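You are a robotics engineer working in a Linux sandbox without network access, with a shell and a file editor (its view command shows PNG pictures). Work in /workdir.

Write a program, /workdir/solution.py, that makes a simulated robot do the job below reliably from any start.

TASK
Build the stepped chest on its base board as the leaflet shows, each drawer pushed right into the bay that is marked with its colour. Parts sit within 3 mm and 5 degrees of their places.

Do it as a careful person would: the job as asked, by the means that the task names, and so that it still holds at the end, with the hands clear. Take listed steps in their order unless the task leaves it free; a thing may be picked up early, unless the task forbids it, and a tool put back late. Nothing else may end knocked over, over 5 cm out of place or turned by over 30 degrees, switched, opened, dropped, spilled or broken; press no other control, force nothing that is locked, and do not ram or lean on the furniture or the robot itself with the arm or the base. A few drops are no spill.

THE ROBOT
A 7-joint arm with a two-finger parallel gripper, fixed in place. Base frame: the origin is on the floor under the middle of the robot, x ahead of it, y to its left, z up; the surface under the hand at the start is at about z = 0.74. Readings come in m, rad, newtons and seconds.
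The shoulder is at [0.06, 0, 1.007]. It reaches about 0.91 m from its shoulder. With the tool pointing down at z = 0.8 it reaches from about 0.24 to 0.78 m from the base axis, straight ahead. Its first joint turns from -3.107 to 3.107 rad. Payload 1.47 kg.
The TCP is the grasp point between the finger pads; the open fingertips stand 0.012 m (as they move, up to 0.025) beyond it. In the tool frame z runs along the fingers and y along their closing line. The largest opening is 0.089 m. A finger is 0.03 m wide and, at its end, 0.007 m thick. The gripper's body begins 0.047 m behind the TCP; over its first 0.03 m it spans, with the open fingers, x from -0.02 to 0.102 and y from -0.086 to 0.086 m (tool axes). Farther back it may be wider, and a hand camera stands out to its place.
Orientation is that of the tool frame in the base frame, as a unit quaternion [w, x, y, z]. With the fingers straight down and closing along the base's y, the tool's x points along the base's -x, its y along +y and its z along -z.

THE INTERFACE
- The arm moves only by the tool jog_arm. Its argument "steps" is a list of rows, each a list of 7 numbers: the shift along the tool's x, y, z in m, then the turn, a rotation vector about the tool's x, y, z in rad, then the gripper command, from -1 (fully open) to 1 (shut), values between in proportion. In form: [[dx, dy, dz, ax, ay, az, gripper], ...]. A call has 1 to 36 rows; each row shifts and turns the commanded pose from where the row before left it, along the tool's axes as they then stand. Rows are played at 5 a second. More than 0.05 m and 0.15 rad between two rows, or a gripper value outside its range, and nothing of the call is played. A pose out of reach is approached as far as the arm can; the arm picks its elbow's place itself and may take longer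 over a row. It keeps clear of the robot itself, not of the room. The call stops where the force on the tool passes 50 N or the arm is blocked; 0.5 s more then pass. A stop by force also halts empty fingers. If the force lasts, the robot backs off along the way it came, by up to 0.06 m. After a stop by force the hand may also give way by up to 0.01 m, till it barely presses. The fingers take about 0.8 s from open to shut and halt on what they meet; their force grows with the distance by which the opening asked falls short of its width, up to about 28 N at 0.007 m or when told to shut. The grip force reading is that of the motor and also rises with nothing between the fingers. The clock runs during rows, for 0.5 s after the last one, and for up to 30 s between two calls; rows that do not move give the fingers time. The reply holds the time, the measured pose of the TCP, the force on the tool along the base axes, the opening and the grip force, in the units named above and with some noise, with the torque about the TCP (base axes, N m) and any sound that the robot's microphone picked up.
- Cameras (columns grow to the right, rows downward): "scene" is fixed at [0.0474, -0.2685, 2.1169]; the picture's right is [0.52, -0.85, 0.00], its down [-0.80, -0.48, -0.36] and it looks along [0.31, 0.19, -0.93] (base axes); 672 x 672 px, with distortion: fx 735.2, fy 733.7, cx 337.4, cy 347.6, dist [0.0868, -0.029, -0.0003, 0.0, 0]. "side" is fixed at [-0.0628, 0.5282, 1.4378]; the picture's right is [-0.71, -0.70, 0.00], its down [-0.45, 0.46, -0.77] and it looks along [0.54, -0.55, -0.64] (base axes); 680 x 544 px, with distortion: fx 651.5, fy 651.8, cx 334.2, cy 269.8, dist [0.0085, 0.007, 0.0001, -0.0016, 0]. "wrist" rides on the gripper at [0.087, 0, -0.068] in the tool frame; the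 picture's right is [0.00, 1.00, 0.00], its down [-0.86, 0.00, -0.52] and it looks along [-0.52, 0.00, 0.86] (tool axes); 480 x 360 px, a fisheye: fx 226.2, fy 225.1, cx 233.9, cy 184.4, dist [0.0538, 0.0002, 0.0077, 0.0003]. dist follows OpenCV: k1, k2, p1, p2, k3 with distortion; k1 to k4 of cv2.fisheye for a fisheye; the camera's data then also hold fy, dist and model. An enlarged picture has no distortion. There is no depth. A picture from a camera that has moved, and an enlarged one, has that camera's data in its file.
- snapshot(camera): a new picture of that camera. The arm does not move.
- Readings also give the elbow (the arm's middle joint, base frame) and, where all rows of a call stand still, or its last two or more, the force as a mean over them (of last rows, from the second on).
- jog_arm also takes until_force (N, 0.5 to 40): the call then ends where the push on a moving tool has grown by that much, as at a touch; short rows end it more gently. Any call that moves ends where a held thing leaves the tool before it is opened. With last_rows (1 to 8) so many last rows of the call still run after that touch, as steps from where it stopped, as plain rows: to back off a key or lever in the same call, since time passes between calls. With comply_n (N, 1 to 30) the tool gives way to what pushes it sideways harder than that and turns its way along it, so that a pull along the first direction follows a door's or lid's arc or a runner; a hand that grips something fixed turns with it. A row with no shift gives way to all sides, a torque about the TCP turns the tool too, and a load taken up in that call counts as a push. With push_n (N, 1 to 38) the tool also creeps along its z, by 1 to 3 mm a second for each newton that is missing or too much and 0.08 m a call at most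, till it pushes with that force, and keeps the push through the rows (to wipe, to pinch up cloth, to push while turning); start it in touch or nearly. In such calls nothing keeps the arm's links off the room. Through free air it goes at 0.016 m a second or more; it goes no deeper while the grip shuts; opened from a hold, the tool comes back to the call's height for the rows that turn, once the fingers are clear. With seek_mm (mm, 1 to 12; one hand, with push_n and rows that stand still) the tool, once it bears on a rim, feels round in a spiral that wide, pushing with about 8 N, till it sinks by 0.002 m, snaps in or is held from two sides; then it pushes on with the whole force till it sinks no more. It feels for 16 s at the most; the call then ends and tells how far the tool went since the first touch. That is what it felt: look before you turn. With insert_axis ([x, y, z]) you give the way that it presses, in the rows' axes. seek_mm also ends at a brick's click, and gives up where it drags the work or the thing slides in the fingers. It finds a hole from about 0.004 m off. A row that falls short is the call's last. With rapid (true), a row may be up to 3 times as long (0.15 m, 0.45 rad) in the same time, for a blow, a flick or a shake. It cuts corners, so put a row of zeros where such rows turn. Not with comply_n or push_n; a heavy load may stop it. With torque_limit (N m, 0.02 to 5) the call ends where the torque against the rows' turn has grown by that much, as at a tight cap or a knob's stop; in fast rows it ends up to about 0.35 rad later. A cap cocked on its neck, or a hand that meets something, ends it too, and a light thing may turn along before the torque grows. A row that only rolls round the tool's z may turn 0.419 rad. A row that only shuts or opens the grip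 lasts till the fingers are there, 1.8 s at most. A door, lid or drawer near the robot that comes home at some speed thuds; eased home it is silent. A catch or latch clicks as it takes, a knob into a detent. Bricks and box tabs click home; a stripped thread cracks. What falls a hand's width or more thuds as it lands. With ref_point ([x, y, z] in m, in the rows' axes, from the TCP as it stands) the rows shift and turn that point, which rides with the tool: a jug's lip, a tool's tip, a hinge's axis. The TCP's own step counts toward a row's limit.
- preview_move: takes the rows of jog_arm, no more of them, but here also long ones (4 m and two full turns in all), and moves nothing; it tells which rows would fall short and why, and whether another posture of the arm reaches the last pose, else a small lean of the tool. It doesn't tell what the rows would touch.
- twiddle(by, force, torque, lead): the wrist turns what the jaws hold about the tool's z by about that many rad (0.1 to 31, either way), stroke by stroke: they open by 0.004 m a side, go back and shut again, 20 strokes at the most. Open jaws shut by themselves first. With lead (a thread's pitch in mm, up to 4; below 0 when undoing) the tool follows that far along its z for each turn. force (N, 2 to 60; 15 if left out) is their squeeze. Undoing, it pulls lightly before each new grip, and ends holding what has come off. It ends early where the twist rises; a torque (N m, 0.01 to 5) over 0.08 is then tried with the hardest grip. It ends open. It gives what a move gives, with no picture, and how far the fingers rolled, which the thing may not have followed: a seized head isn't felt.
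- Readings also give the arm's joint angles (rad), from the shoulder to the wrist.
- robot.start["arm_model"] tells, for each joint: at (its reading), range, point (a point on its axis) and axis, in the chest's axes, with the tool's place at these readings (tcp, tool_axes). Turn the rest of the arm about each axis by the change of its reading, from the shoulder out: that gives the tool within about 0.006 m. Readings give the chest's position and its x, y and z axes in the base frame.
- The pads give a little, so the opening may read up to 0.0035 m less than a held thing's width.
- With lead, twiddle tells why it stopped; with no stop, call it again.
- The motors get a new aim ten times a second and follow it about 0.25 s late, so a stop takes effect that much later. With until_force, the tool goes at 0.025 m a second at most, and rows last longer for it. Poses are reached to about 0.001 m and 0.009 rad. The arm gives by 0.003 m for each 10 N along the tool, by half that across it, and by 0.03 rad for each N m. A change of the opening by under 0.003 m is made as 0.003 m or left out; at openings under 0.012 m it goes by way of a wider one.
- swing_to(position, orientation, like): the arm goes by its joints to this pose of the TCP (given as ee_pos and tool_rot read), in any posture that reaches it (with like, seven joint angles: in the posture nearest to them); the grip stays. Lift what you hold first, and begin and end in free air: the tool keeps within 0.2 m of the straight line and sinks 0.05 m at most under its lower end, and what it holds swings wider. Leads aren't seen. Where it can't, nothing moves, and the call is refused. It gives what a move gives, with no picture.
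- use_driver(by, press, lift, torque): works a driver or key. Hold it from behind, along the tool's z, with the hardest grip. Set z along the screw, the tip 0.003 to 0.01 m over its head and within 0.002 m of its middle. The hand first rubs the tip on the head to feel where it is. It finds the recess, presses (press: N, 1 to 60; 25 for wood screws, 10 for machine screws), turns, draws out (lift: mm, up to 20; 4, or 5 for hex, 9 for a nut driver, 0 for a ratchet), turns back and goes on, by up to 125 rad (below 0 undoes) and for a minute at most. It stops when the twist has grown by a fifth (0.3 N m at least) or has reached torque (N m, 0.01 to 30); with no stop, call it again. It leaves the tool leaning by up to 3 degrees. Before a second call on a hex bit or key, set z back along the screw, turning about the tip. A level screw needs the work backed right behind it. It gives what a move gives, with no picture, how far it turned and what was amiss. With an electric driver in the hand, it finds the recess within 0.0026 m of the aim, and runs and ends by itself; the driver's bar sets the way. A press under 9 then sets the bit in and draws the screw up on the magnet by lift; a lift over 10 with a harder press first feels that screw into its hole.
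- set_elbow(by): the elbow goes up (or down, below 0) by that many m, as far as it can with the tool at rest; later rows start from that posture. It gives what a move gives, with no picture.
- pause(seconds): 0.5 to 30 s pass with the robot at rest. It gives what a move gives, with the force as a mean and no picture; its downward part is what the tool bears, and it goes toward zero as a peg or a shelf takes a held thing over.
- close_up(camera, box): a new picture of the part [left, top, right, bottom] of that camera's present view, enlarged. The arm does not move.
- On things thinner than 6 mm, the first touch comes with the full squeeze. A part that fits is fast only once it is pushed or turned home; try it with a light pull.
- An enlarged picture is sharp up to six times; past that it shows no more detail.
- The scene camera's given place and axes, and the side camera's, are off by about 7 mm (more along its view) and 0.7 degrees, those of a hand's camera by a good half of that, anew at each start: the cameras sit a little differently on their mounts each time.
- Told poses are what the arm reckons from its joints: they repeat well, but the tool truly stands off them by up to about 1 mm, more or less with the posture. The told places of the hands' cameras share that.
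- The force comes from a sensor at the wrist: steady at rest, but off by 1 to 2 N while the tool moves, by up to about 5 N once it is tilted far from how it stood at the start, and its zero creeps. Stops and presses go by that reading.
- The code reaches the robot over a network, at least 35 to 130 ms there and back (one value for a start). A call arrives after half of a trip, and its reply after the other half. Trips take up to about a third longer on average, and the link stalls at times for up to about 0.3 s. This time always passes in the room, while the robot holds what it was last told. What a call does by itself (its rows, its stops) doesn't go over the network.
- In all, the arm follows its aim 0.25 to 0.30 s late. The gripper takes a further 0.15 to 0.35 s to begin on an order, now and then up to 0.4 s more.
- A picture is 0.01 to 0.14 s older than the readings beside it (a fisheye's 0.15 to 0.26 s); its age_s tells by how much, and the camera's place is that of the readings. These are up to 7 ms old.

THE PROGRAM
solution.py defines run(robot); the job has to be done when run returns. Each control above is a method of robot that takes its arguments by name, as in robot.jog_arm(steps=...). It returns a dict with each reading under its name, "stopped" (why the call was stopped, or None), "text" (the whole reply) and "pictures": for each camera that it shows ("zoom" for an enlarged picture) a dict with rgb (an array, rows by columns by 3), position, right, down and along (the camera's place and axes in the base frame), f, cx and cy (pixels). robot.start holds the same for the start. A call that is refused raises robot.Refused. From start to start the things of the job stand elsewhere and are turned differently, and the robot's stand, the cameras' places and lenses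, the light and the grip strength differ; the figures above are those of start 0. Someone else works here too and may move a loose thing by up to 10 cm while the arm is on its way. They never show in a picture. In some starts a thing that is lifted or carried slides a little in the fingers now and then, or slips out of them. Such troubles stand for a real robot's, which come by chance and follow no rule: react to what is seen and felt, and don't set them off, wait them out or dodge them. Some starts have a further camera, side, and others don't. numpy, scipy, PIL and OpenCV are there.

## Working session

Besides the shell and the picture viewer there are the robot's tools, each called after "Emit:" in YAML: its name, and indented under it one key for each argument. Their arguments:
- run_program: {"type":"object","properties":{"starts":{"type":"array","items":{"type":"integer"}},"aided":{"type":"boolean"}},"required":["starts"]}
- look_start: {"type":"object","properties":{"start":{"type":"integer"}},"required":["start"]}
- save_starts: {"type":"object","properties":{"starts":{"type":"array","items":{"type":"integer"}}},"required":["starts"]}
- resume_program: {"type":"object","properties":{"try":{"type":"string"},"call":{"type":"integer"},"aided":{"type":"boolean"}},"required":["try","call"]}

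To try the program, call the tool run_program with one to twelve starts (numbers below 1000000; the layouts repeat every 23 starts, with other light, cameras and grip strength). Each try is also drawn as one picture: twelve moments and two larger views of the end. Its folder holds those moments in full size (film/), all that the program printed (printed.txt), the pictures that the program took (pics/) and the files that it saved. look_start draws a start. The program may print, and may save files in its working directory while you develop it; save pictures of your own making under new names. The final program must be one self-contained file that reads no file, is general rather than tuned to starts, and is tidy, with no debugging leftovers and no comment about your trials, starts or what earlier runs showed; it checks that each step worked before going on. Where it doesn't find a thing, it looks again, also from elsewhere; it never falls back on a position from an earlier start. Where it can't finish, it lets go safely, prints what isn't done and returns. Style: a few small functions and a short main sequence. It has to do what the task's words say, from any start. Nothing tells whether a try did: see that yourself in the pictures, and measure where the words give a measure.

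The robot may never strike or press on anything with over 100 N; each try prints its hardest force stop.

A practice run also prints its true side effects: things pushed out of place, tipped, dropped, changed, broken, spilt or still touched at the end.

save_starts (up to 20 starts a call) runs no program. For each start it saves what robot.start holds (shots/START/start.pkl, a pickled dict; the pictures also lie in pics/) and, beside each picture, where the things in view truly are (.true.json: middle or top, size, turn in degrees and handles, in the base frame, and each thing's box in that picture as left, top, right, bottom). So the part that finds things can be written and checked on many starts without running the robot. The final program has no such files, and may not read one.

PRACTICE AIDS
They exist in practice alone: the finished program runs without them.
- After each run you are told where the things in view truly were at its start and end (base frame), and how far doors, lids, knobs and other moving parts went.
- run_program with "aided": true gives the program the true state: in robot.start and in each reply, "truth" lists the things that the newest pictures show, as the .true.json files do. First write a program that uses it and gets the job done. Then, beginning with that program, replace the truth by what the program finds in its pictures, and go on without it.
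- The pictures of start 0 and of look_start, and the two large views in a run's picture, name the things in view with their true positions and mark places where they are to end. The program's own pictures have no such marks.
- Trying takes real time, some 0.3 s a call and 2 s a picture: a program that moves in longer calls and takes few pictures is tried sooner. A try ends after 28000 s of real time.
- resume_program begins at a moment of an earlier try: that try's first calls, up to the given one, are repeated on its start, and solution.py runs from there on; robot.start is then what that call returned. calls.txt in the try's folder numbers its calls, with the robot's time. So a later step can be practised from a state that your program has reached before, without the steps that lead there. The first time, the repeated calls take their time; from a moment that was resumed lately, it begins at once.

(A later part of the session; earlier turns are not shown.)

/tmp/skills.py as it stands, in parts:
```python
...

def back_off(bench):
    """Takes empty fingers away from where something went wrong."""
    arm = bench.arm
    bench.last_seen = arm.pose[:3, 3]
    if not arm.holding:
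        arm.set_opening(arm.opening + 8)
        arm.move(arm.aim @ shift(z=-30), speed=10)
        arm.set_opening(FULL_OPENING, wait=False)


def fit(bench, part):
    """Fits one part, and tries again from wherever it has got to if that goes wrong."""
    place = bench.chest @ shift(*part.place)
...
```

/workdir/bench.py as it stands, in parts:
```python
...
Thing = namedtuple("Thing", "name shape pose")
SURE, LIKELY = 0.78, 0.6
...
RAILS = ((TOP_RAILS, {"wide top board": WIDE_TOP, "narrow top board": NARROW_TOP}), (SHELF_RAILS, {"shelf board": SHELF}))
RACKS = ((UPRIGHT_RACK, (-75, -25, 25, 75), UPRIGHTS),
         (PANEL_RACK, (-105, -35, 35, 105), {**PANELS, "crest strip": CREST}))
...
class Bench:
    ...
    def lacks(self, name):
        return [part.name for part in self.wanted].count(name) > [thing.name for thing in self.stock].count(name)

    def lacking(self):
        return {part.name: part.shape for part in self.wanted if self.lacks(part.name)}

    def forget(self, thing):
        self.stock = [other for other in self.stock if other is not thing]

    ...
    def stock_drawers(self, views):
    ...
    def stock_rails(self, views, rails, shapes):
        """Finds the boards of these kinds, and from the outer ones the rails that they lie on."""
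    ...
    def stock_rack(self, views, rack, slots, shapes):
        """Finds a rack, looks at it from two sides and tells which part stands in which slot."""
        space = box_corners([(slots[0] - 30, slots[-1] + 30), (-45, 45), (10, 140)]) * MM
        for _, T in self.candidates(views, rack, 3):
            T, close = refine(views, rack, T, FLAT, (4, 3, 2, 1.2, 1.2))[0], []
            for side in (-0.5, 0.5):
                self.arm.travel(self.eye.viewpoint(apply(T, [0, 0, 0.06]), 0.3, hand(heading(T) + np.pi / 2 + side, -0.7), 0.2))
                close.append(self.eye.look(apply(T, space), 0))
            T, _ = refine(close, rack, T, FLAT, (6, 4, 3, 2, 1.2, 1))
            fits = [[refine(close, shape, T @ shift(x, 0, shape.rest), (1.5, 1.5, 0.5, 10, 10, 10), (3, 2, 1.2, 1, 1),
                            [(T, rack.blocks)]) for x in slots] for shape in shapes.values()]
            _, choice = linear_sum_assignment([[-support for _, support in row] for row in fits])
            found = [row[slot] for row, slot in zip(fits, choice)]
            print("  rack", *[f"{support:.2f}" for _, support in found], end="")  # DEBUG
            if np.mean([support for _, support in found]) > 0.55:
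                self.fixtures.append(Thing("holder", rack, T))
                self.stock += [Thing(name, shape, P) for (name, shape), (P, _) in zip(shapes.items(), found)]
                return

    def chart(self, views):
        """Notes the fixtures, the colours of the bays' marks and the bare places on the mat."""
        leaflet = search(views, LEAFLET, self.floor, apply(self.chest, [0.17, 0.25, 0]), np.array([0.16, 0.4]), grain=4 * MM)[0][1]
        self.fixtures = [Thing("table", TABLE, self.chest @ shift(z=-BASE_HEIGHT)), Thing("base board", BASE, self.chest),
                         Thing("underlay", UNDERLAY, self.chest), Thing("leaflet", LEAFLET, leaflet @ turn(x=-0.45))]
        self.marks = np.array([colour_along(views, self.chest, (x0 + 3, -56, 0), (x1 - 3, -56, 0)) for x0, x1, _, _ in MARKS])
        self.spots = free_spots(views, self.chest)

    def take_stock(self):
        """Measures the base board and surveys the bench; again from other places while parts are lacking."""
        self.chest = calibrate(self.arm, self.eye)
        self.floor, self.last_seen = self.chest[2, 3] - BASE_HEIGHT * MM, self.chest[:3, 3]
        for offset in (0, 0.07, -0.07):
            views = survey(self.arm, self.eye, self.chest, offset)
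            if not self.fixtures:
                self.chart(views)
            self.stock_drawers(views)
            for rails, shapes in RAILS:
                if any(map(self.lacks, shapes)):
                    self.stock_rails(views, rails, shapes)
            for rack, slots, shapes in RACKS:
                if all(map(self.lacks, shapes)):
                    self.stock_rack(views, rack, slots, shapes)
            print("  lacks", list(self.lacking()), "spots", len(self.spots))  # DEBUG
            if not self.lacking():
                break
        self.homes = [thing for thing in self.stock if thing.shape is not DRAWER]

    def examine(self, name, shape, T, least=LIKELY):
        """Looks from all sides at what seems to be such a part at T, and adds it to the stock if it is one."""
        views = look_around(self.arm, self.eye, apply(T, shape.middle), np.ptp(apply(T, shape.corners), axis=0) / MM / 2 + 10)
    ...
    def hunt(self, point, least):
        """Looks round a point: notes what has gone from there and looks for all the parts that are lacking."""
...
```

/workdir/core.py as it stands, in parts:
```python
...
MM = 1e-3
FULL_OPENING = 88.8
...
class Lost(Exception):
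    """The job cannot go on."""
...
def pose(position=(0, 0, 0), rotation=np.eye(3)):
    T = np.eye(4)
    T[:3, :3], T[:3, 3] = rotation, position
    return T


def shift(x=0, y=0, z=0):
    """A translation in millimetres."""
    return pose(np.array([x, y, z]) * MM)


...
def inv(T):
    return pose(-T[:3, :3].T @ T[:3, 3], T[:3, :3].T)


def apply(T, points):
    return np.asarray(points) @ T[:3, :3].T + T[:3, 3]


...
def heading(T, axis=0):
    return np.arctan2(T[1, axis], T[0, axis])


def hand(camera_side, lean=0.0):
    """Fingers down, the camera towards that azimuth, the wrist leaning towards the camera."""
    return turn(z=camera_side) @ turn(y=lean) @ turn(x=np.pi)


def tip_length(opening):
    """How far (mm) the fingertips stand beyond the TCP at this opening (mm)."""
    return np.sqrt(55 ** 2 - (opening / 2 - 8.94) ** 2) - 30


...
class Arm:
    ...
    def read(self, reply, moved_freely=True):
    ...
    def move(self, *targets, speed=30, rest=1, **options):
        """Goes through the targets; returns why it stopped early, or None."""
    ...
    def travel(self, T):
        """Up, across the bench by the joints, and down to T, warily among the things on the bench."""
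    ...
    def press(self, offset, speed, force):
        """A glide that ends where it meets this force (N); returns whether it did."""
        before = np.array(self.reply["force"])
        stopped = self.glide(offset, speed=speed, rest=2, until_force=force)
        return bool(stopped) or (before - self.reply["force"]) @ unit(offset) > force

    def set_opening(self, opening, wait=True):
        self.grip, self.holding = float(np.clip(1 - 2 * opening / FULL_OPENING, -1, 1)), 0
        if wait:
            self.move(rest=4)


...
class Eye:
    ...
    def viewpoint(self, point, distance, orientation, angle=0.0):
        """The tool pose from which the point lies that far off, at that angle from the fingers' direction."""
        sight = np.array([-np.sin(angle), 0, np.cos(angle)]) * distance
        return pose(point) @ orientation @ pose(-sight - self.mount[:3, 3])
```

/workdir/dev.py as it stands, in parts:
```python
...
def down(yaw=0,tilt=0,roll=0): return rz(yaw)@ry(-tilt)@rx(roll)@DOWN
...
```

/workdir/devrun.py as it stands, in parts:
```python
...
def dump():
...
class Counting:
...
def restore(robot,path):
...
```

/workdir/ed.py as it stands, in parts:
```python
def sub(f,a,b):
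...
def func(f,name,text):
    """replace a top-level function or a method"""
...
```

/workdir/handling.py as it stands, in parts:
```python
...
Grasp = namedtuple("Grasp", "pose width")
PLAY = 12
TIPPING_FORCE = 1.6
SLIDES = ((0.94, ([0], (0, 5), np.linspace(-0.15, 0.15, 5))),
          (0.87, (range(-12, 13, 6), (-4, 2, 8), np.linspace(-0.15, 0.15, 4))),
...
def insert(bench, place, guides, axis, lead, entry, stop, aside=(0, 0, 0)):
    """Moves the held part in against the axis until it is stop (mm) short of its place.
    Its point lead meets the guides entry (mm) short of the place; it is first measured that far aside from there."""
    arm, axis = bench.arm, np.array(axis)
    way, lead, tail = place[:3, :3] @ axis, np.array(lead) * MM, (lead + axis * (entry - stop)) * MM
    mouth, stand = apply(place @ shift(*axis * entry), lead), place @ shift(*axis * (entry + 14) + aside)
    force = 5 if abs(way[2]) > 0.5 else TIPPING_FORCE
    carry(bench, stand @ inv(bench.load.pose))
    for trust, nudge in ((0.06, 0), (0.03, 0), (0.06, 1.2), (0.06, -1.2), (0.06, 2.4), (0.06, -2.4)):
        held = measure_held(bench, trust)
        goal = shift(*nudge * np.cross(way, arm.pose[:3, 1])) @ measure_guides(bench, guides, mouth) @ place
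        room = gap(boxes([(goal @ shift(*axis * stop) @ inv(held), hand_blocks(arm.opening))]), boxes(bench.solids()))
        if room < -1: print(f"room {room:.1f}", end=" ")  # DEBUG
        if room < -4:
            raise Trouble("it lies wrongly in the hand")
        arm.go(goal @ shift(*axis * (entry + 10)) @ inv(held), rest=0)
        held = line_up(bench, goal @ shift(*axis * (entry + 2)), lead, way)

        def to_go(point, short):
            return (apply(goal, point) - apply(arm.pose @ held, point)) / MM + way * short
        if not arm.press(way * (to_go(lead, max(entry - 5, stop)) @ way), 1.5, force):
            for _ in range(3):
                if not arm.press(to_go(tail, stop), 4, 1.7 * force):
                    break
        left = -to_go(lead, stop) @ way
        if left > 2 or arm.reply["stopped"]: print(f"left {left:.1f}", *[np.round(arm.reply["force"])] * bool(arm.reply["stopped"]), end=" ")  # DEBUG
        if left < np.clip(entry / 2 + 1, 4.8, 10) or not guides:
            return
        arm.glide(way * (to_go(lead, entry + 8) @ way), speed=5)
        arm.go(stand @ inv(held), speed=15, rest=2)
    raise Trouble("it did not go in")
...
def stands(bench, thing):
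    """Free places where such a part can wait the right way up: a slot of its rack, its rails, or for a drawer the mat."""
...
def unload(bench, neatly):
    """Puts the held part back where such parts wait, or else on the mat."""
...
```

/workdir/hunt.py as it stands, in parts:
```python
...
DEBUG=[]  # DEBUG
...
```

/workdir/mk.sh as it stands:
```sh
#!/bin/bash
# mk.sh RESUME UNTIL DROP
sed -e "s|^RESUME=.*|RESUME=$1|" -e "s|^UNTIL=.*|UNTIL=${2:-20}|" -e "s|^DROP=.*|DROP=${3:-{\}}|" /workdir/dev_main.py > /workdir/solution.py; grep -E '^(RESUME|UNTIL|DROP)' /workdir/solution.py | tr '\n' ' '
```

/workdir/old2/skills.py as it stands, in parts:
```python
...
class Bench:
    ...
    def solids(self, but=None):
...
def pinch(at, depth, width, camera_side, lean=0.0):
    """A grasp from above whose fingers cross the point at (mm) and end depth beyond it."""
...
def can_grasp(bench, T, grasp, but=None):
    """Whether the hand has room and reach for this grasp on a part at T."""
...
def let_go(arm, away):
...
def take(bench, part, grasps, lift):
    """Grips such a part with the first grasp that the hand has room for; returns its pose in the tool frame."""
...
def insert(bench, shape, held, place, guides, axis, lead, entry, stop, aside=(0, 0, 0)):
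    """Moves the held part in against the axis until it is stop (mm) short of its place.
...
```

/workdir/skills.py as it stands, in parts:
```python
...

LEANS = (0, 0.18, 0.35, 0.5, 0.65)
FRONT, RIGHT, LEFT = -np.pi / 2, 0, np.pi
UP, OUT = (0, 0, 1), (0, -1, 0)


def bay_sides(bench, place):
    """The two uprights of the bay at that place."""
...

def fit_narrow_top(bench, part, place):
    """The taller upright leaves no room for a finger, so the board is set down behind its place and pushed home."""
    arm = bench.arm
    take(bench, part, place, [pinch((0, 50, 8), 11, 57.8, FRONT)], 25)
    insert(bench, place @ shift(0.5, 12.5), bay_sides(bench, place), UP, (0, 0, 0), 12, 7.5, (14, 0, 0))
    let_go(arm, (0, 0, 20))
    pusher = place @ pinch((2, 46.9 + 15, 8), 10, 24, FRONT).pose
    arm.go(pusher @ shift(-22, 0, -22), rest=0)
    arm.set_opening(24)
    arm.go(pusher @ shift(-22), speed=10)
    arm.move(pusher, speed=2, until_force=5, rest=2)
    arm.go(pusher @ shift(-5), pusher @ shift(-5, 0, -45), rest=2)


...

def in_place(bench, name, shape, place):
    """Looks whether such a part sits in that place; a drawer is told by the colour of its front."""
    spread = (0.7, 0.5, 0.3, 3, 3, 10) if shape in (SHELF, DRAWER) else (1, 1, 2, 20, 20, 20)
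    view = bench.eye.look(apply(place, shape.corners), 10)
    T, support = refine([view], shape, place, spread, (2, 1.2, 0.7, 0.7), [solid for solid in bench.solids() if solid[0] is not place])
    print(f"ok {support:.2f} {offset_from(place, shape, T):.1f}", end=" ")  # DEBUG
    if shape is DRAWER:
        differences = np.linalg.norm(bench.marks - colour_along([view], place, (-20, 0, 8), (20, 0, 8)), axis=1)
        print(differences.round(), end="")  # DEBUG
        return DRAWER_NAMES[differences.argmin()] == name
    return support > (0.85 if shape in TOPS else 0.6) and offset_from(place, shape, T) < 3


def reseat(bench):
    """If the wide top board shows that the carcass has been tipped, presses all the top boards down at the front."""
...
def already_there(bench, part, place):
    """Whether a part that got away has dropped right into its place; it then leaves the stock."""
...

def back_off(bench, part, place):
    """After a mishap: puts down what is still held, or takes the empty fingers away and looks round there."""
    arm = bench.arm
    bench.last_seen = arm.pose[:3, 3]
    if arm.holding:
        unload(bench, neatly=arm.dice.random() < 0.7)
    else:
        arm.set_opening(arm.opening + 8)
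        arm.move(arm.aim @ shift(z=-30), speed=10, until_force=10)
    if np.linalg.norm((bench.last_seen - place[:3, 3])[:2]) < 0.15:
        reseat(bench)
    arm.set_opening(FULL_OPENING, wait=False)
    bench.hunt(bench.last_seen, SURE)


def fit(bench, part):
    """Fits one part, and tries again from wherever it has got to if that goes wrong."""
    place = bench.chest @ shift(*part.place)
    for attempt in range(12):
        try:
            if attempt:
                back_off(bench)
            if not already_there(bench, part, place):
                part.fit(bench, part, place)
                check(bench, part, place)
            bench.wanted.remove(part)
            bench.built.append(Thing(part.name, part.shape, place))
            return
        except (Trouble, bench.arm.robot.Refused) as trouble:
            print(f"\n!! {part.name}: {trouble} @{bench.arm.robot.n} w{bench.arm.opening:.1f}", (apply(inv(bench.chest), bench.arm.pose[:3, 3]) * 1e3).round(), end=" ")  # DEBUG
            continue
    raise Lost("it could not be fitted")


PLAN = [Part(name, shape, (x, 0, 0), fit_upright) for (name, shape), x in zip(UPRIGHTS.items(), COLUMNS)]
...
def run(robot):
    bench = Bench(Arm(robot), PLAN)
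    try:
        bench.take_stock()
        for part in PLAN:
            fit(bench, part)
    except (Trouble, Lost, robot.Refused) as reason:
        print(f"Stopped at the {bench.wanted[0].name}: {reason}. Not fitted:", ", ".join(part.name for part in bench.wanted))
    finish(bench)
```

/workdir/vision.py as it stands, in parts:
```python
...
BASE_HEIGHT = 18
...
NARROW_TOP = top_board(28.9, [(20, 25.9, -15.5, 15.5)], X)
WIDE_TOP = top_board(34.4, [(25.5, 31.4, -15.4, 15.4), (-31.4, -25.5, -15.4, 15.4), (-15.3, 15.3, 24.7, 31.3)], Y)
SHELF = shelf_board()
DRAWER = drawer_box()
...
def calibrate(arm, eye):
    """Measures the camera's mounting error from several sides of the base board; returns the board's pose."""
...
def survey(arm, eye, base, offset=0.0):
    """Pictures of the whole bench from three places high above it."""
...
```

```bash
cd /workdir; python3 - <<'E'
from ed import *
func('skills.py','back_off','''
def back_off(bench, place):
    """After a mishap: puts down what is still held, or takes the empty fingers away, and looks round there."""
    arm = bench.arm
    bench.last_seen = spot = arm.pose[:3, 3]
    if arm.holding:
        unload(bench, neatly=arm.dice.random() < 0.7)
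    else:
        arm.set_opening(arm.opening + 8)
        arm.move(arm.aim @ shift(z=-30), speed=10, until_force=10)
    if np.linalg.norm((spot - place[:3, 3])[:2]) < 0.17:
        reseat(bench)
    arm.set_opening(FULL_OPENING, wait=False)
    bench.hunt(spot, SURE)


def try_to_fit(bench, part, place):
    """Returns whether the part is then seen in its place; if not, it is looked for from all sides."""
    part.fit(bench, part, place)
    if in_place(bench, part.name, part.shape, place):
        return True
    print(f"\\n!! {part.name}: not seen in place @{bench.arm.robot.n}  ", end=" ")  # DEBUG
    back_off(bench, place)
    if bench.lacks(part.name):
        bench.examine(part.name, part.shape, place)
    return False
''')
func('skills.py','fit','''
def fit(bench, part):
    """Fits one part, and tries again from wherever it has got to if that goes wrong."""
    place, trouble = bench.chest @ shift(*part.place), None
    for _ in range(12):
        try:
            if trouble:
                back_off(bench, place)
            trouble = None
            if already_there(bench, part, place) or try_to_fit(bench, part, place):
                bench.wanted.remove(part)
                bench.built.append(Thing(part.name, part.shape, place))
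                return
        except (Trouble, bench.arm.robot.Refused) as reason:
            trouble = reason
            print(f"\\n!! {part.name}: {trouble} @{bench.arm.robot.n} w{bench.arm.opening:.1f}", (apply(inv(bench.chest), bench.arm.pose[:3, 3]) * 1e3).round(), end=" ")  # DEBUG
    raise Lost(trouble or "it is not seen in its place")
''')
sub('skills.py','UP, OUT = (0, 0, 1), (0, -1, 0)\n','UP, OUT = (0, 0, 1), (0, -1, 0)\nTOPS = (NARROW_TOP, WIDE_TOP)\n')
sub('skills.py','LEANS = (0, 0.18, 0.35, 0.5, 0.65)','LEANS = (0, 0.18, 0.35, 0.5, 0.65, 0.8)')
sub('bench.py','''                self.arm.travel(self.eye.viewpoint(apply(T, [0, 0, 0.06]), 0.3, hand(heading(T) + np.pi / 2 + side, -0.7), 0.2))
''','''                stands = [self.eye.viewpoint(apply(T, [0, 0, 0.06]), distance, hand(heading(T) + np.pi / 2 + share * side, lean), 0.2)
                          for share, distance, lean in ((1, 0.3, -0.7), (1, 0.34, -0.9), (0.5, 0.38, -1), (-0.3, 0.38, -1))]
                self.arm.travel(next(filter(self.arm.reaches, stands), stands[0]))
''')
func('bench.py','take_stock','''
    def take_stock(self):
        """Measures the base board and surveys the bench; again from other places while parts are lacking."""
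        self.chest = calibrate(self.arm, self.eye)
        self.floor, self.last_seen = self.chest[2, 3] - BASE_HEIGHT * MM, self.chest[:3, 3]
        for offset in (0, 0.07, -0.07):
            views = survey(self.arm, self.eye, self.chest, offset)
            if not self.fixtures:
                self.chart(views)
            self.stock_drawers(views)
            for rails, shapes in RAILS:
                if any(map(self.lacks, shapes)):
                    self.stock_rails(views, rails, shapes)
            for rack, slots, shapes in RACKS:
                if all(map(self.lacks, shapes)):
                    with suppress(Trouble):
                        self.stock_rack(views, rack, slots, shapes)
            print("  lacks", list(self.lacking()), "spots", len(self.spots))  # DEBUG
            if not self.lacking():
                break
        self.homes = [thing for thing in self.stock if thing.shape is not DRAWER]
''')
E
cat > /tmp/t.py <<'E'
import sys,time
sys.path.insert(0,'/workdir')
import devrun
from skills import *
def run(robot):
    robot=devrun.Counting(robot)
    bench=devrun.restore(robot,'/workdir/runs/028_start7/cp11.pkl')
    bench.arm.aim=bench.arm.pose;bench.arm.grip=1-2*70/88.8
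    shelves=[t for t in bench.stock if t.shape is SHELF];bench.forget(shelves[0])
    part=PLAN[11];place=bench.chest@shift(*part.place)
    try:
        back_off(bench,place)
        fit(bench,part);fit(bench,PLAN[12]);fit(bench,PLAN[13])
    finally: devrun.dump()
E
cp /tmp/t.py solution.py; python3 -c "import skills"
```

```text
(no output)
```

Emit:
resume_program:
  try: "028_start7"
  call: 370

```text
start 7: the program crashed; ended at 1030 s after 237 calls; force stops 0; side effects: none; picture: runs/029_start7/film.png
truly, at the start (base frame, m): tall end upright middle [0.759, 0.162, 0.819], turned -80.0 degrees; tall inner upright middle [0.778, 0.062, 0.819], turned -80.0 degrees; medium upright middle [0.751, 0.209, 0.797], turned -80.0 degrees; short upright middle [0.768, 0.113, 0.775], turned -80.0 degrees; tall back panel middle [0.652, -0.364, 0.807], turned -94.0 degrees; medium back panel middle [0.657, -0.294, 0.787], turned -94.0 degrees; short back panel middle [0.648, -0.434, 0.775], turned -94.0 degrees; wide top board middle [0.389, 0.229, 0.764], turned -86.0 degrees; narrow top board middle [0.397, 0.126, 0.764], turned -86.0 degrees; narrow top board middle [0.403, 0.034, 0.764], turned -86.0 degrees; crest strip middle [0.643, -0.504, 0.77], turned -94.0 degrees; blue chest drawer middle [0.539, -0.386, 0.758], turned -85.0 degrees; shelf board middle [0.583, 0.288, 0.763], turned -75.0 degrees; blue chest drawer middle [0.43, -0.258, 0.758], turned -88.0 degrees; shelf board middle [0.605, 0.206, 0.763], turned -75.0 degrees; blue chest drawer middle [0.395, -0.493, 0.758], turned 158.0 degrees
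truly, at the end (base frame, m): tall end upright middle [0.566, 0.006, 0.824], turned -89.0 degrees; tall inner upright middle [0.567, -0.053, 0.824], turned -89.0 degrees; medium upright middle [0.566, -0.111, 0.802], turned -89.0 degrees; short upright middle [0.564, -0.166, 0.78], turned -89.0 degrees; tall back panel middle [0.604, -0.022, 0.822], turned -89.0 degrees; medium back panel middle [0.602, -0.08, 0.8], turned -89.0 degrees; short back panel middle [0.601, -0.137, 0.778], turned 91.0 degrees; wide top board middle [0.574, -0.023, 0.893], turned -89.0 degrees; narrow top board middle [0.571, -0.086, 0.849], turned -90.0 degrees; narrow top board middle [0.567, -0.143, 0.805], turned -90.0 degrees; crest strip middle [0.643, -0.504, 0.77], turned -94.0 degrees; blue chest drawer middle [0.539, -0.386, 0.758], turned -85.0 degrees; shelf board middle [0.471, -0.03, 0.765], turned -93.0 degrees; blue chest drawer middle [0.43, -0.258, 0.758], turned -88.0 degrees; shelf board middle [0.56, -0.023, 0.805], turned -89.0 degrees; blue chest drawer middle [0.395, -0.493, 0.758], turned 158.0 degrees
ok 0.32 2.2 pressed [-0.2 -0.4  9.4] pressed [-0.  -1.9  9.7] pressed [ 0.5 -1.1  9.9] hunt0 1.00 exam 0.88 1.00 1.00 0.88 0.90 0.88 [ -53. -102.   11.] [0.01, -0.16, 0.99] shelf boa 0.95 c23h0 held 1.00 held 1.00 left 55.4 [-1. -0. -0.] held 1.00 held 1.00 left 55.5 [-1.  0. -0.] held 1.00 held 1.00 left 55.2 [-1. -0. -0.] held 1.00 held 1.00 left 51.9 [-1. -0. -0.] held 0.67 SLID 1.00 [ 0.   0.1  0.9 32.8 -0.7 -0.4] held 1.00 left 50.8 [-1. -0. -1.] held 0.46 SLID 1.00 [ 0.  -0.1  2.1 70.9 -1.2 -1.4] held 1.00 push -0.4 ok 0.26 0.0 
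!! shelf board: not seen in place @145   ok 0.36 2.1 pressed [-0.7 -0.4  9.6] pressed [-0.  -0.6  9.7] pressed [ 1.2 -1.4 10. ] gone shelf board hunt1 0.83 exam 0.83 0.78 0.78 0.83 0.83 0.83 [-50. -94.   8.] [0.02, -0.34, 0.94] exam 0.24 0.24 0.25 0.25 0.18 0.19 [-57.  -5.  85.] [0.0, 0.01, -1.0] hunt2 0.92 exam 0.87 0.86 0.86 0.87 0.87 0.87 [ -52. -116.   -8.] [0.0, -0.17, 0.98] Traceback (most recent call last):
  File "<frozen runpy>", line 203, in _run_module_as_main
  File "<frozen runpy>", line 88, in _run_code
  File "solution.py", line 13, in run
    fit(bench,part);fit(bench,PLAN[12]);fit(bench,PLAN[13])
    ~~~^^^^^^^^^^^^
  File "/workdir/skills.py", line 190, in fit
    if already_there(bench, part, place) or try_to_fit(bench, part, place):
                                            ~~~~~~~~~~^^^^^^^^^^^^^^^^^^^^
  File "/workdir/skills.py", line 172, in try_to_fit
    part.fit(bench, part, place)
    ~~~~~~~~^^^^^^^^^^^^^^^^^^^^
  File "/workdir/skills.py", line 95, in fit_shelf
    take(bench, part, place, [corner_pinch((0, -25.5, -2), 52.8, FRONT, 0.25)], 25)
    ~~~~^^^^^^^^^^^^^^^^^^^^^^^^^^^^^^^^^^^^^^^^^^^^^^^^^^^^^^^^^^^^^^^^^^^^^^^^^^^
  File "/workdir/handling.py", line 369, in take
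    drag(bench, things[0])
    ~~~~^^^^^^^^^^^^^^^^^^
  File "/workdir/handling.py", line 328, in drag
    arm, (tip, move) = bench.arm, plan_drag(bench, thing)
                                  ~~~~~~~~~^^^^^^^^^^^^^^
  File "/workdir/handling.py", line 323, in plan_drag
    raise Lost("it lies where the hand cannot get at it")
core.Lost: it lies where the hand cannot get at it
```

```bash
cd /workdir; python3 - <<'E'
from ed import *
func('skills.py','reseat','''
def reseat(bench):
    """If the wide top board shows that the carcass has been tipped back, swings the top boards forward and down."""
    arm, tops = bench.arm, [thing for thing in bench.built[::-1] if thing.shape in TOPS]
    for top in tops * (len(tops) == 3):
        fingertips = pinch((0, -25, 8), 0, 0, FRONT)
        if can_grasp(bench, shift(z=15) @ top.pose, fingertips):
            arm.set_opening(0, wait=False)
            arm.travel(shift(z=50) @ top.pose @ fingertips.pose)
            if top is tops[0] and in_place(bench, *top):
                return
            arm.press(np.array([0, 0, -51]), 4, 4)
            lift = (arm.pose - top.pose @ fingertips.pose)[2, 3] / MM
            arm.press(bench.chest[:3, :3] @ [0, -lift * (top.pose - bench.chest)[2, 3] / (75 * MM), -lift - 2], 2, 15)
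            print("pressed", lift, (arm.pose - top.pose @ fingertips.pose)[:3, 3] * 1e3, arm.reply["force"], end=" ")  # DEBUG
''')
E
sed -i 's/fit(bench,part);fit(bench,PLAN\[12\]);fit(bench,PLAN\[13\])/fit(bench,part)/' solution.py
```

```text
(no output)
```

Emit:
resume_program:
  try: "028_start7"
  call: 370

```text
start 7: the program ran to its end; ended at 988 s after 212 calls; force stops 0; side effects: none; picture: runs/030_start7/film.png
truly, at the start (base frame, m): tall end upright middle [0.759, 0.162, 0.819], turned -80.0 degrees; tall inner upright middle [0.778, 0.062, 0.819], turned -80.0 degrees; medium upright middle [0.751, 0.209, 0.797], turned -80.0 degrees; short upright middle [0.768, 0.113, 0.775], turned -80.0 degrees; tall back panel middle [0.652, -0.364, 0.807], turned -94.0 degrees; medium back panel middle [0.657, -0.294, 0.787], turned -94.0 degrees; short back panel middle [0.648, -0.434, 0.775], turned -94.0 degrees; wide top board middle [0.389, 0.229, 0.764], turned -86.0 degrees; narrow top board middle [0.397, 0.126, 0.764], turned -86.0 degrees; narrow top board middle [0.403, 0.034, 0.764], turned -86.0 degrees; crest strip middle [0.643, -0.504, 0.77], turned -94.0 degrees; blue chest drawer middle [0.539, -0.386, 0.758], turned -85.0 degrees; shelf board middle [0.583, 0.288, 0.763], turned -75.0 degrees; blue chest drawer middle [0.43, -0.258, 0.758], turned -88.0 degrees; shelf board middle [0.605, 0.206, 0.763], turned -75.0 degrees; blue chest drawer middle [0.395, -0.493, 0.758], turned 158.0 degrees
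truly, at the end (base frame, m): tall end upright middle [0.566, 0.005, 0.819], turned -90.0 degrees; tall inner upright middle [0.566, -0.054, 0.819], turned -90.0 degrees; medium upright middle [0.566, -0.111, 0.797], turned -90.0 degrees; short upright middle [0.566, -0.166, 0.775], turned -90.0 degrees; tall back panel middle [0.603, -0.023, 0.821], turned -90.0 degrees; medium back panel middle [0.603, -0.08, 0.799], turned -90.0 degrees; wide top board middle [0.566, -0.023, 0.888], turned -90.0 degrees; narrow top board middle [0.566, -0.085, 0.844], turned -90.0 degrees; narrow top board middle [0.565, -0.143, 0.8], turned -89.0 degrees; crest strip middle [0.643, -0.504, 0.77], turned -94.0 degrees; blue chest drawer middle [0.539, -0.386, 0.758], turned -85.0 degrees; shelf board middle [0.56, -0.023, 0.843], turned -90.0 degrees; blue chest drawer middle [0.43, -0.258, 0.758], turned -88.0 degrees; shelf board middle [0.561, -0.023, 0.799], turned -90.0 degrees; blue chest drawer middle [0.395, -0.493, 0.758], turned 158.0 degrees; green chest drawer middle [0.429, -0.379, 0.758], turned -92.0 degrees
ok 0.37 1.9 pressed 9.27324251207673 [-9.   1.1  9.6] [-0.4, -0.5, 0.0] pressed 9.573242512076806 [-2.6 -1.6  9.8] [-2.0, -0.6, 3.4] pressed 9.573242512076696 [-0.7 -0.8  9.6] [-0.6, -0.1, 1.0] hunt0 0.99 exam 0.86 0.93 0.93 0.86 0.87 0.87 [ -53. -101.   11.] [0.0, -0.15, 0.99] shelf boa 0.95 c23h0 held 1.00 held 1.00 left 55.4 [-2.  0. -0.] held 1.00 held 1.00 left 55.3 [-1. -0. -0.] held 1.00 held 1.00 left 51.4 [-0.  0. -1.] held 0.48 SLID 1.00 [ 0.   0.2  1.9 65.4 -1.4 -4.2] held 0.99 left 50.5 [-2. -1.  0.] held 0.61 SLID 1.00 [ 0.   0.1  0.8 29.3  0.6  0.4] held 1.00 left 58.9 [-1. -0. -0.] held 1.00 held 1.00 left 59.6 [-1. -0. -2.] 
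!! shelf board: it did not go in @127 w52.8 [ -56. -142.  101.] c18h0 held 0.98 held 0.98 exam 0.86 0.82 0.82 0.86 0.86 0.86 [-286.   40.    5.] [0.01, -0.0, 1.0] ok 0.99 1.5 shelf boa 0.95 c21h0 held 1.00 held 1.00 push -0.0 ok 1.00 0.4
```

```bash
cd /workdir; awk '$1<=12' runs/030_start7/trace.txt | cut -c1-250 | sed 's/ q[-0-9. ]* w/ w/'; python3 - <<'E'
from ed import *
func('skills.py','reseat','''
def reseat(bench):
    """If the wide top board shows that the carcass has been tipped back, pushes it forward onto its feet again."""
    for top in bench.built:
        if top.shape is WIDE_TOP and can_grasp(bench, top.pose @ shift(y=22), FROM_BEHIND):
            bench.arm.travel(top.pose @ shift(0, 0, 55) @ FROM_BEHIND.pose)
            if not in_place(bench, *top):
                push_forward(bench.arm, top.pose, 10)
''')
func('skills.py','fit_narrow_top','''
def push_forward(arm, place, force):
    """Pushes a top board that lies behind its place forward to it."""
    pusher = place @ FROM_BEHIND.pose
    arm.go(pusher @ shift(-22, 0, -22), rest=0)
    arm.set_opening(FROM_BEHIND.width)
    arm.go(pusher @ shift(-22), speed=10)
    arm.move(pusher, speed=2, until_force=force, rest=2)
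    arm.go(arm.aim @ shift(-5), pusher @ shift(-5, 0, -45), rest=2)


def fit_narrow_top(bench, part, place):
    """The taller upright leaves no room for a finger, so the board is set down behind its place and pushed home."""
    take(bench, part, place, [pinch((0, 50, 8), 11, 57.8, FRONT)], 25)
    insert(bench, place @ shift(0.5, 12.5), bay_sides(bench, place), UP, (0, 0, 0), 12, 7.5, (14, 0, 0))
    let_go(bench.arm, (0, 0, 20))
    push_forward(bench.arm, place, 5)
''')
sub('skills.py','TOPS = (NARROW_TOP, WIDE_TOP)\n','FROM_BEHIND = pinch((2, 46.9 + 15, 8), 10, 24, FRONT)\n')
sub('skills.py','shape in TOPS else','shape in (NARROW_TOP, WIDE_TOP) else')
E
sed -i 's/        fit(bench,part)/        reseat(bench)/' solution.py
```

```text
1 jog_arm run/back_off/set_opening p[468.6 -22.5 861.6] w78.4 F[-0.7 -0.3 -0.3]  
2 jog_arm <module>/run/back_off p[461.1 -22.9 890. ] w78.4 F[-0.7 -0.5 -0.7]  
3 jog_arm back_off/reseat/travel p[ 460.7  -24.2 1070.4] w0.0 F[-0.3 -0.9 -0.4]  
4 swing_to reseat/travel/swing p[ 539.6  -24.  1069.3] w0.0 F[-0.4 -0.4  0. ]  
5 jog_arm back_off/reseat/travel p[538.3 -22.6 967.2] w0.0 F[-0.5 -0.2 -0.1]  
7 jog_arm reseat/press/glide p[538.5 -22.9 925.9] w0.0 F[-0.3 -0.6  0.1] stopped in row 12: the force on the tool changed by as much as was asked; the commanded pose now lies on the row's line, as far along as th
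8 jog_arm reseat/press/glide p[530.1 -22.4 926.2] w0.0 F[-0.4 -0.5  0. ] stopped in row 9: the force on the tool changed by as much as was asked; the commanded pose now lies on the row's line, as far along as the
9 jog_arm back_off/reseat/travel p[ 529.8  -22.6 1070.9] w0.0 F[-0.5 -0.1  0.2]  
10 swing_to reseat/travel/swing p[ 539.5  -86.3 1070.3] w0.0 F[-0.2 -0.4 -0.2]  
11 jog_arm back_off/reseat/travel p[538.7 -86.4 922.6] w0.0 F[-0.5 -0.8  0.2]  
12 jog_arm reseat/press/glide p[539.4 -86.5 882.2] w0.0 F[-0.5 -0.5  0.6] stopped in row 12: the force on the tool changed by as much as was asked; the commanded pose now lies on the row's line, as far along as th
```

Emit:
resume_program:
  try: "028_start7"
  call: 370

```text
start 7: the program ran to its end; ended at 753 s after 52 calls; force stops 0; side effects: none; picture: runs/031_start7/film.png
truly, at the start (base frame, m): tall end upright middle [0.759, 0.162, 0.819], turned -80.0 degrees; tall inner upright middle [0.778, 0.062, 0.819], turned -80.0 degrees; medium upright middle [0.751, 0.209, 0.797], turned -80.0 degrees; short upright middle [0.768, 0.113, 0.775], turned -80.0 degrees; tall back panel middle [0.652, -0.364, 0.807], turned -94.0 degrees; medium back panel middle [0.657, -0.294, 0.787], turned -94.0 degrees; short back panel middle [0.648, -0.434, 0.775], turned -94.0 degrees; wide top board middle [0.389, 0.229, 0.764], turned -86.0 degrees; narrow top board middle [0.397, 0.126, 0.764], turned -86.0 degrees; narrow top board middle [0.403, 0.034, 0.764], turned -86.0 degrees; crest strip middle [0.643, -0.504, 0.77], turned -94.0 degrees; blue chest drawer middle [0.539, -0.386, 0.758], turned -85.0 degrees; shelf board middle [0.583, 0.288, 0.763], turned -75.0 degrees; blue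 chest drawer middle [0.43, -0.258, 0.758], turned -88.0 degrees; shelf board middle [0.605, 0.206, 0.763], turned -75.0 degrees; blue chest drawer middle [0.395, -0.493, 0.758], turned 158.0 degrees
truly, at the end (base frame, m): tall end upright middle [0.568, 0.006, 0.824], turned -90.0 degrees; tall inner upright middle [0.568, -0.053, 0.824], turned -90.0 degrees; medium upright middle [0.566, -0.11, 0.802], turned -90.0 degrees; short upright middle [0.564, -0.165, 0.78], turned -90.0 degrees; tall back panel middle [0.605, -0.023, 0.822], turned -90.0 degrees; wide top board middle [0.565, -0.023, 0.899], turned -90.0 degrees; narrow top board middle [0.571, -0.085, 0.849], turned -90.0 degrees; narrow top board middle [0.567, -0.142, 0.805], turned -90.0 degrees; crest strip middle [0.643, -0.504, 0.77], turned -94.0 degrees; blue chest drawer middle [0.539, -0.386, 0.758], turned -85.0 degrees; shelf board middle [0.583, 0.288, 0.763], turned -75.0 degrees; blue chest drawer middle [0.43, -0.258, 0.758], turned -88.0 degrees; shelf board middle [0.561, -0.022, 0.805], turned -90.0 degrees; blue chest drawer middle [0.395, -0.493, 0.758], turned 158.0 degrees; green chest drawer middle [0.429, -0.379, 0.758], turned -92.0 degrees; shelf board middle [0.463, -0.027, 0.768], turned -93.0 degrees
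ok 0.32 2.0 hunt0 0.96 exam 0.92 0.89 0.89 0.92 0.92 0.92 [ -53. -102.   11.] [0.01, 0.17, -0.98] ok 0.44 3.5
```

```bash
cd /workdir; awk '$1>=6 && $1<=11' runs/031_start7/trace.txt | cut -c1-150 | sed 's/ q[-0-9. ]* w/ w/'; python3 - <<'E'
from ed import *
func('skills.py','reseat','''
def reseat(bench):
    """If the wide top board shows that the carcass has been tipped back, pushes the tall uprights forward again."""
    arm, fingers = bench.arm, Grasp(shift(0, 45, -22) @ hand(FRONT, -0.35) @ shift(-15, 0, -tip_length(50)), 50)
    for top in bench.built:
        if top.shape is WIDE_TOP and can_grasp(bench, top.pose @ shift(y=22), fingers):
            arm.set_opening(fingers.width, wait=False)
            arm.travel(top.pose @ shift(0, 22, 85) @ fingers.pose)
            if not in_place(bench, *top):
                arm.go(top.pose @ shift(y=22) @ fingers.pose, speed=10, until_force=5)
                arm.move(top.pose @ fingers.pose, speed=2, until_force=12, rest=2)
                arm.go(top.pose @ shift(y=22) @ fingers.pose, top.pose @ shift(0, 22, 60) @ fingers.pose)
''')
func('skills.py','push_forward','')
func('skills.py','fit_narrow_top','''
def fit_narrow_top(bench, part, place):
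    """The taller upright leaves no room for a finger, so the board is set down behind its place and pushed home."""
    arm = bench.arm
    take(bench, part, place, [pinch((0, 50, 8), 11, 57.8, FRONT)], 25)
    insert(bench, place @ shift(0.5, 12.5), bay_sides(bench, place), UP, (0, 0, 0), 12, 7.5, (14, 0, 0))
    let_go(arm, (0, 0, 20))
    pusher = place @ pinch((2, 46.9 + 15, 8), 10, 24, FRONT).pose
    arm.go(pusher @ shift(-22, 0, -22), rest=0)
    arm.set_opening(24)
    arm.go(pusher @ shift(-22), speed=10)
    arm.move(pusher, speed=2, until_force=5, rest=2)
    arm.go(pusher @ shift(-5), pusher @ shift(-5, 0, -45), rest=2)
''')
sub('skills.py','FROM_BEHIND = pinch((2, 46.9 + 15, 8), 10, 24, FRONT)\n','')
sub('handling.py','force = 5 if abs(way[2]) > 0.5 else TIPPING_FORCE','gentle, firm = (5, 10) if abs(way[2]) > 0.5 else LEVEL_FORCES')
sub('handling.py','1.5, force):','1.5, gentle):')
sub('handling.py','4, 1.7 * force):','4, firm):')
sub('handling.py','TIPPING_FORCE = 1.6\n','LEVEL_FORCES = (1.6, 2.2)  # N; little more would tip the carcass\n')
s=open('skills.py').read();import re;open('skills.py','w').write(re.sub(r'\n{4,}','\n\n\n',s))
E
python3 -c "import skills"
```

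```text
7 jog_arm back_off/reseat/push_forward p[648.2 -26.  928.9] w78.4 F[-0.2 -0.5 -0.1]  
8 jog_arm reseat/push_forward/set_opening p[648.1 -26.  928.8] w24.4 F[-0.2 -0.2  0.1]  
9 jog_arm back_off/reseat/push_forward p[648.  -25.5 907. ] w24.4 F[-0.1 -0.5  0.1]  
10 jog_arm back_off/reseat/push_forward p[626.  -26.1 907.6] w24.4 F[ 0.9 -0.6  0.5]  
11 jog_arm back_off/reseat/push_forward p[630.8 -25.9 951.9] w24.4 F[-0.4 -0.8  0. ]  
```

Emit:
resume_program:
  try: "028_start7"
  call: 370

```text
start 7: the program crashed; ended at 668 s after 2 calls; force stops 0; side effects: none; picture: runs/032_start7/film.png
truly, at the start (base frame, m): tall end upright middle [0.759, 0.162, 0.819], turned -80.0 degrees; tall inner upright middle [0.778, 0.062, 0.819], turned -80.0 degrees; medium upright middle [0.751, 0.209, 0.797], turned -80.0 degrees; short upright middle [0.768, 0.113, 0.775], turned -80.0 degrees; tall back panel middle [0.652, -0.364, 0.807], turned -94.0 degrees; medium back panel middle [0.657, -0.294, 0.787], turned -94.0 degrees; short back panel middle [0.648, -0.434, 0.775], turned -94.0 degrees; wide top board middle [0.389, 0.229, 0.764], turned -86.0 degrees; narrow top board middle [0.397, 0.126, 0.764], turned -86.0 degrees; narrow top board middle [0.403, 0.034, 0.764], turned -86.0 degrees; crest strip middle [0.643, -0.504, 0.77], turned -94.0 degrees; blue chest drawer middle [0.539, -0.386, 0.758], turned -85.0 degrees; shelf board middle [0.583, 0.288, 0.763], turned -75.0 degrees; blue chest drawer middle [0.43, -0.258, 0.758], turned -88.0 degrees; shelf board middle [0.605, 0.206, 0.763], turned -75.0 degrees; blue chest drawer middle [0.395, -0.493, 0.758], turned 158.0 degrees
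truly, at the end (base frame, m): tall end upright middle [0.568, 0.006, 0.824], turned -90.0 degrees; tall inner upright middle [0.568, -0.053, 0.824], turned -90.0 degrees; medium upright middle [0.566, -0.11, 0.802], turned -90.0 degrees; short upright middle [0.564, -0.165, 0.78], turned -90.0 degrees; tall back panel middle [0.605, -0.022, 0.822], turned -90.0 degrees; medium back panel middle [0.603, -0.079, 0.8], turned -90.0 degrees; wide top board middle [0.575, -0.023, 0.893], turned -90.0 degrees; narrow top board middle [0.572, -0.085, 0.849], turned -91.0 degrees; narrow top board middle [0.567, -0.142, 0.805], turned -90.0 degrees; crest strip middle [0.643, -0.504, 0.77], turned -94.0 degrees; blue chest drawer middle [0.539, -0.386, 0.758], turned -85.0 degrees; shelf board middle [0.583, 0.288, 0.763], turned -75.0 degrees; blue chest drawer middle [0.43, -0.258, 0.758], turned -88.0 degrees; shelf board middle [0.56, -0.022, 0.805], turned -89.0 degrees; blue chest drawer middle [0.395, -0.493, 0.758], turned 158.0 degrees; green chest drawer middle [0.429, -0.379, 0.758], turned -92.0 degrees
Traceback (most recent call last):
  File "solution.py", line 12, in run
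    back_off(bench,place)
    ~~~~~~~~^^^^^^^^^^^^^
  File "/workdir/skills.py", line 163, in back_off
    reseat(bench)
    ~~~~~~^^^^^^^
  File "/workdir/skills.py", line 137, in reseat
    arm.travel(top.pose @ shift(0, 22, 85) @ fingers.pose)
    ~~~~~~~~~~^^^^^^^^^^^^^^^^^^^^^^^^^^^^^^^^^^^^^^^^^^^^
  File "/workdir/core.py", line 223, in travel
    raise Trouble("a place is out of reach")
core.Trouble: a place is out of reach
```

```bash
cd /workdir; python3 - <<'E'
from ed import *
func('skills.py','reseat','')
func('skills.py','back_off','''
def back_off(bench):
    """After a mishap: puts down what is still held, or takes the empty fingers away and looks round there."""
    arm = bench.arm
    bench.last_seen = arm.pose[:3, 3]
    if arm.holding:
        return unload(bench, neatly=arm.dice.random() < 0.7)
    arm.set_opening(arm.opening + 8)
    arm.move(arm.aim @ shift(z=-30), speed=10, until_force=10)
    arm.set_opening(FULL_OPENING, wait=False)
    bench.hunt(bench.last_seen, SURE)
''')
s=open('skills.py').read().replace('back_off(bench, place)','back_off(bench)');import re;open('skills.py','w').write(re.sub(r'\n{4,}','\n\n\n',s))
sub('skills.py','[solid for solid in bench.solids() if solid[0] is not place]','bench.solids()')
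sub('skills.py','''def in_place(bench, name, shape, place):
    """Looks whether such a part sits in that place; a drawer is told by the colour of its front."""
''','''def in_place(bench, part, place):
    """Looks whether the part sits in its place; a drawer is told by the colour of its front."""
    name, shape = part.name, part.shape
''')
sub('skills.py','in_place(bench, part.name, part.shape, place)','in_place(bench, part, place)')
E
python3 -c "import skills"; ./mk.sh None
```

```text
RESUME=None UNTIL=20 DROP={} 
```

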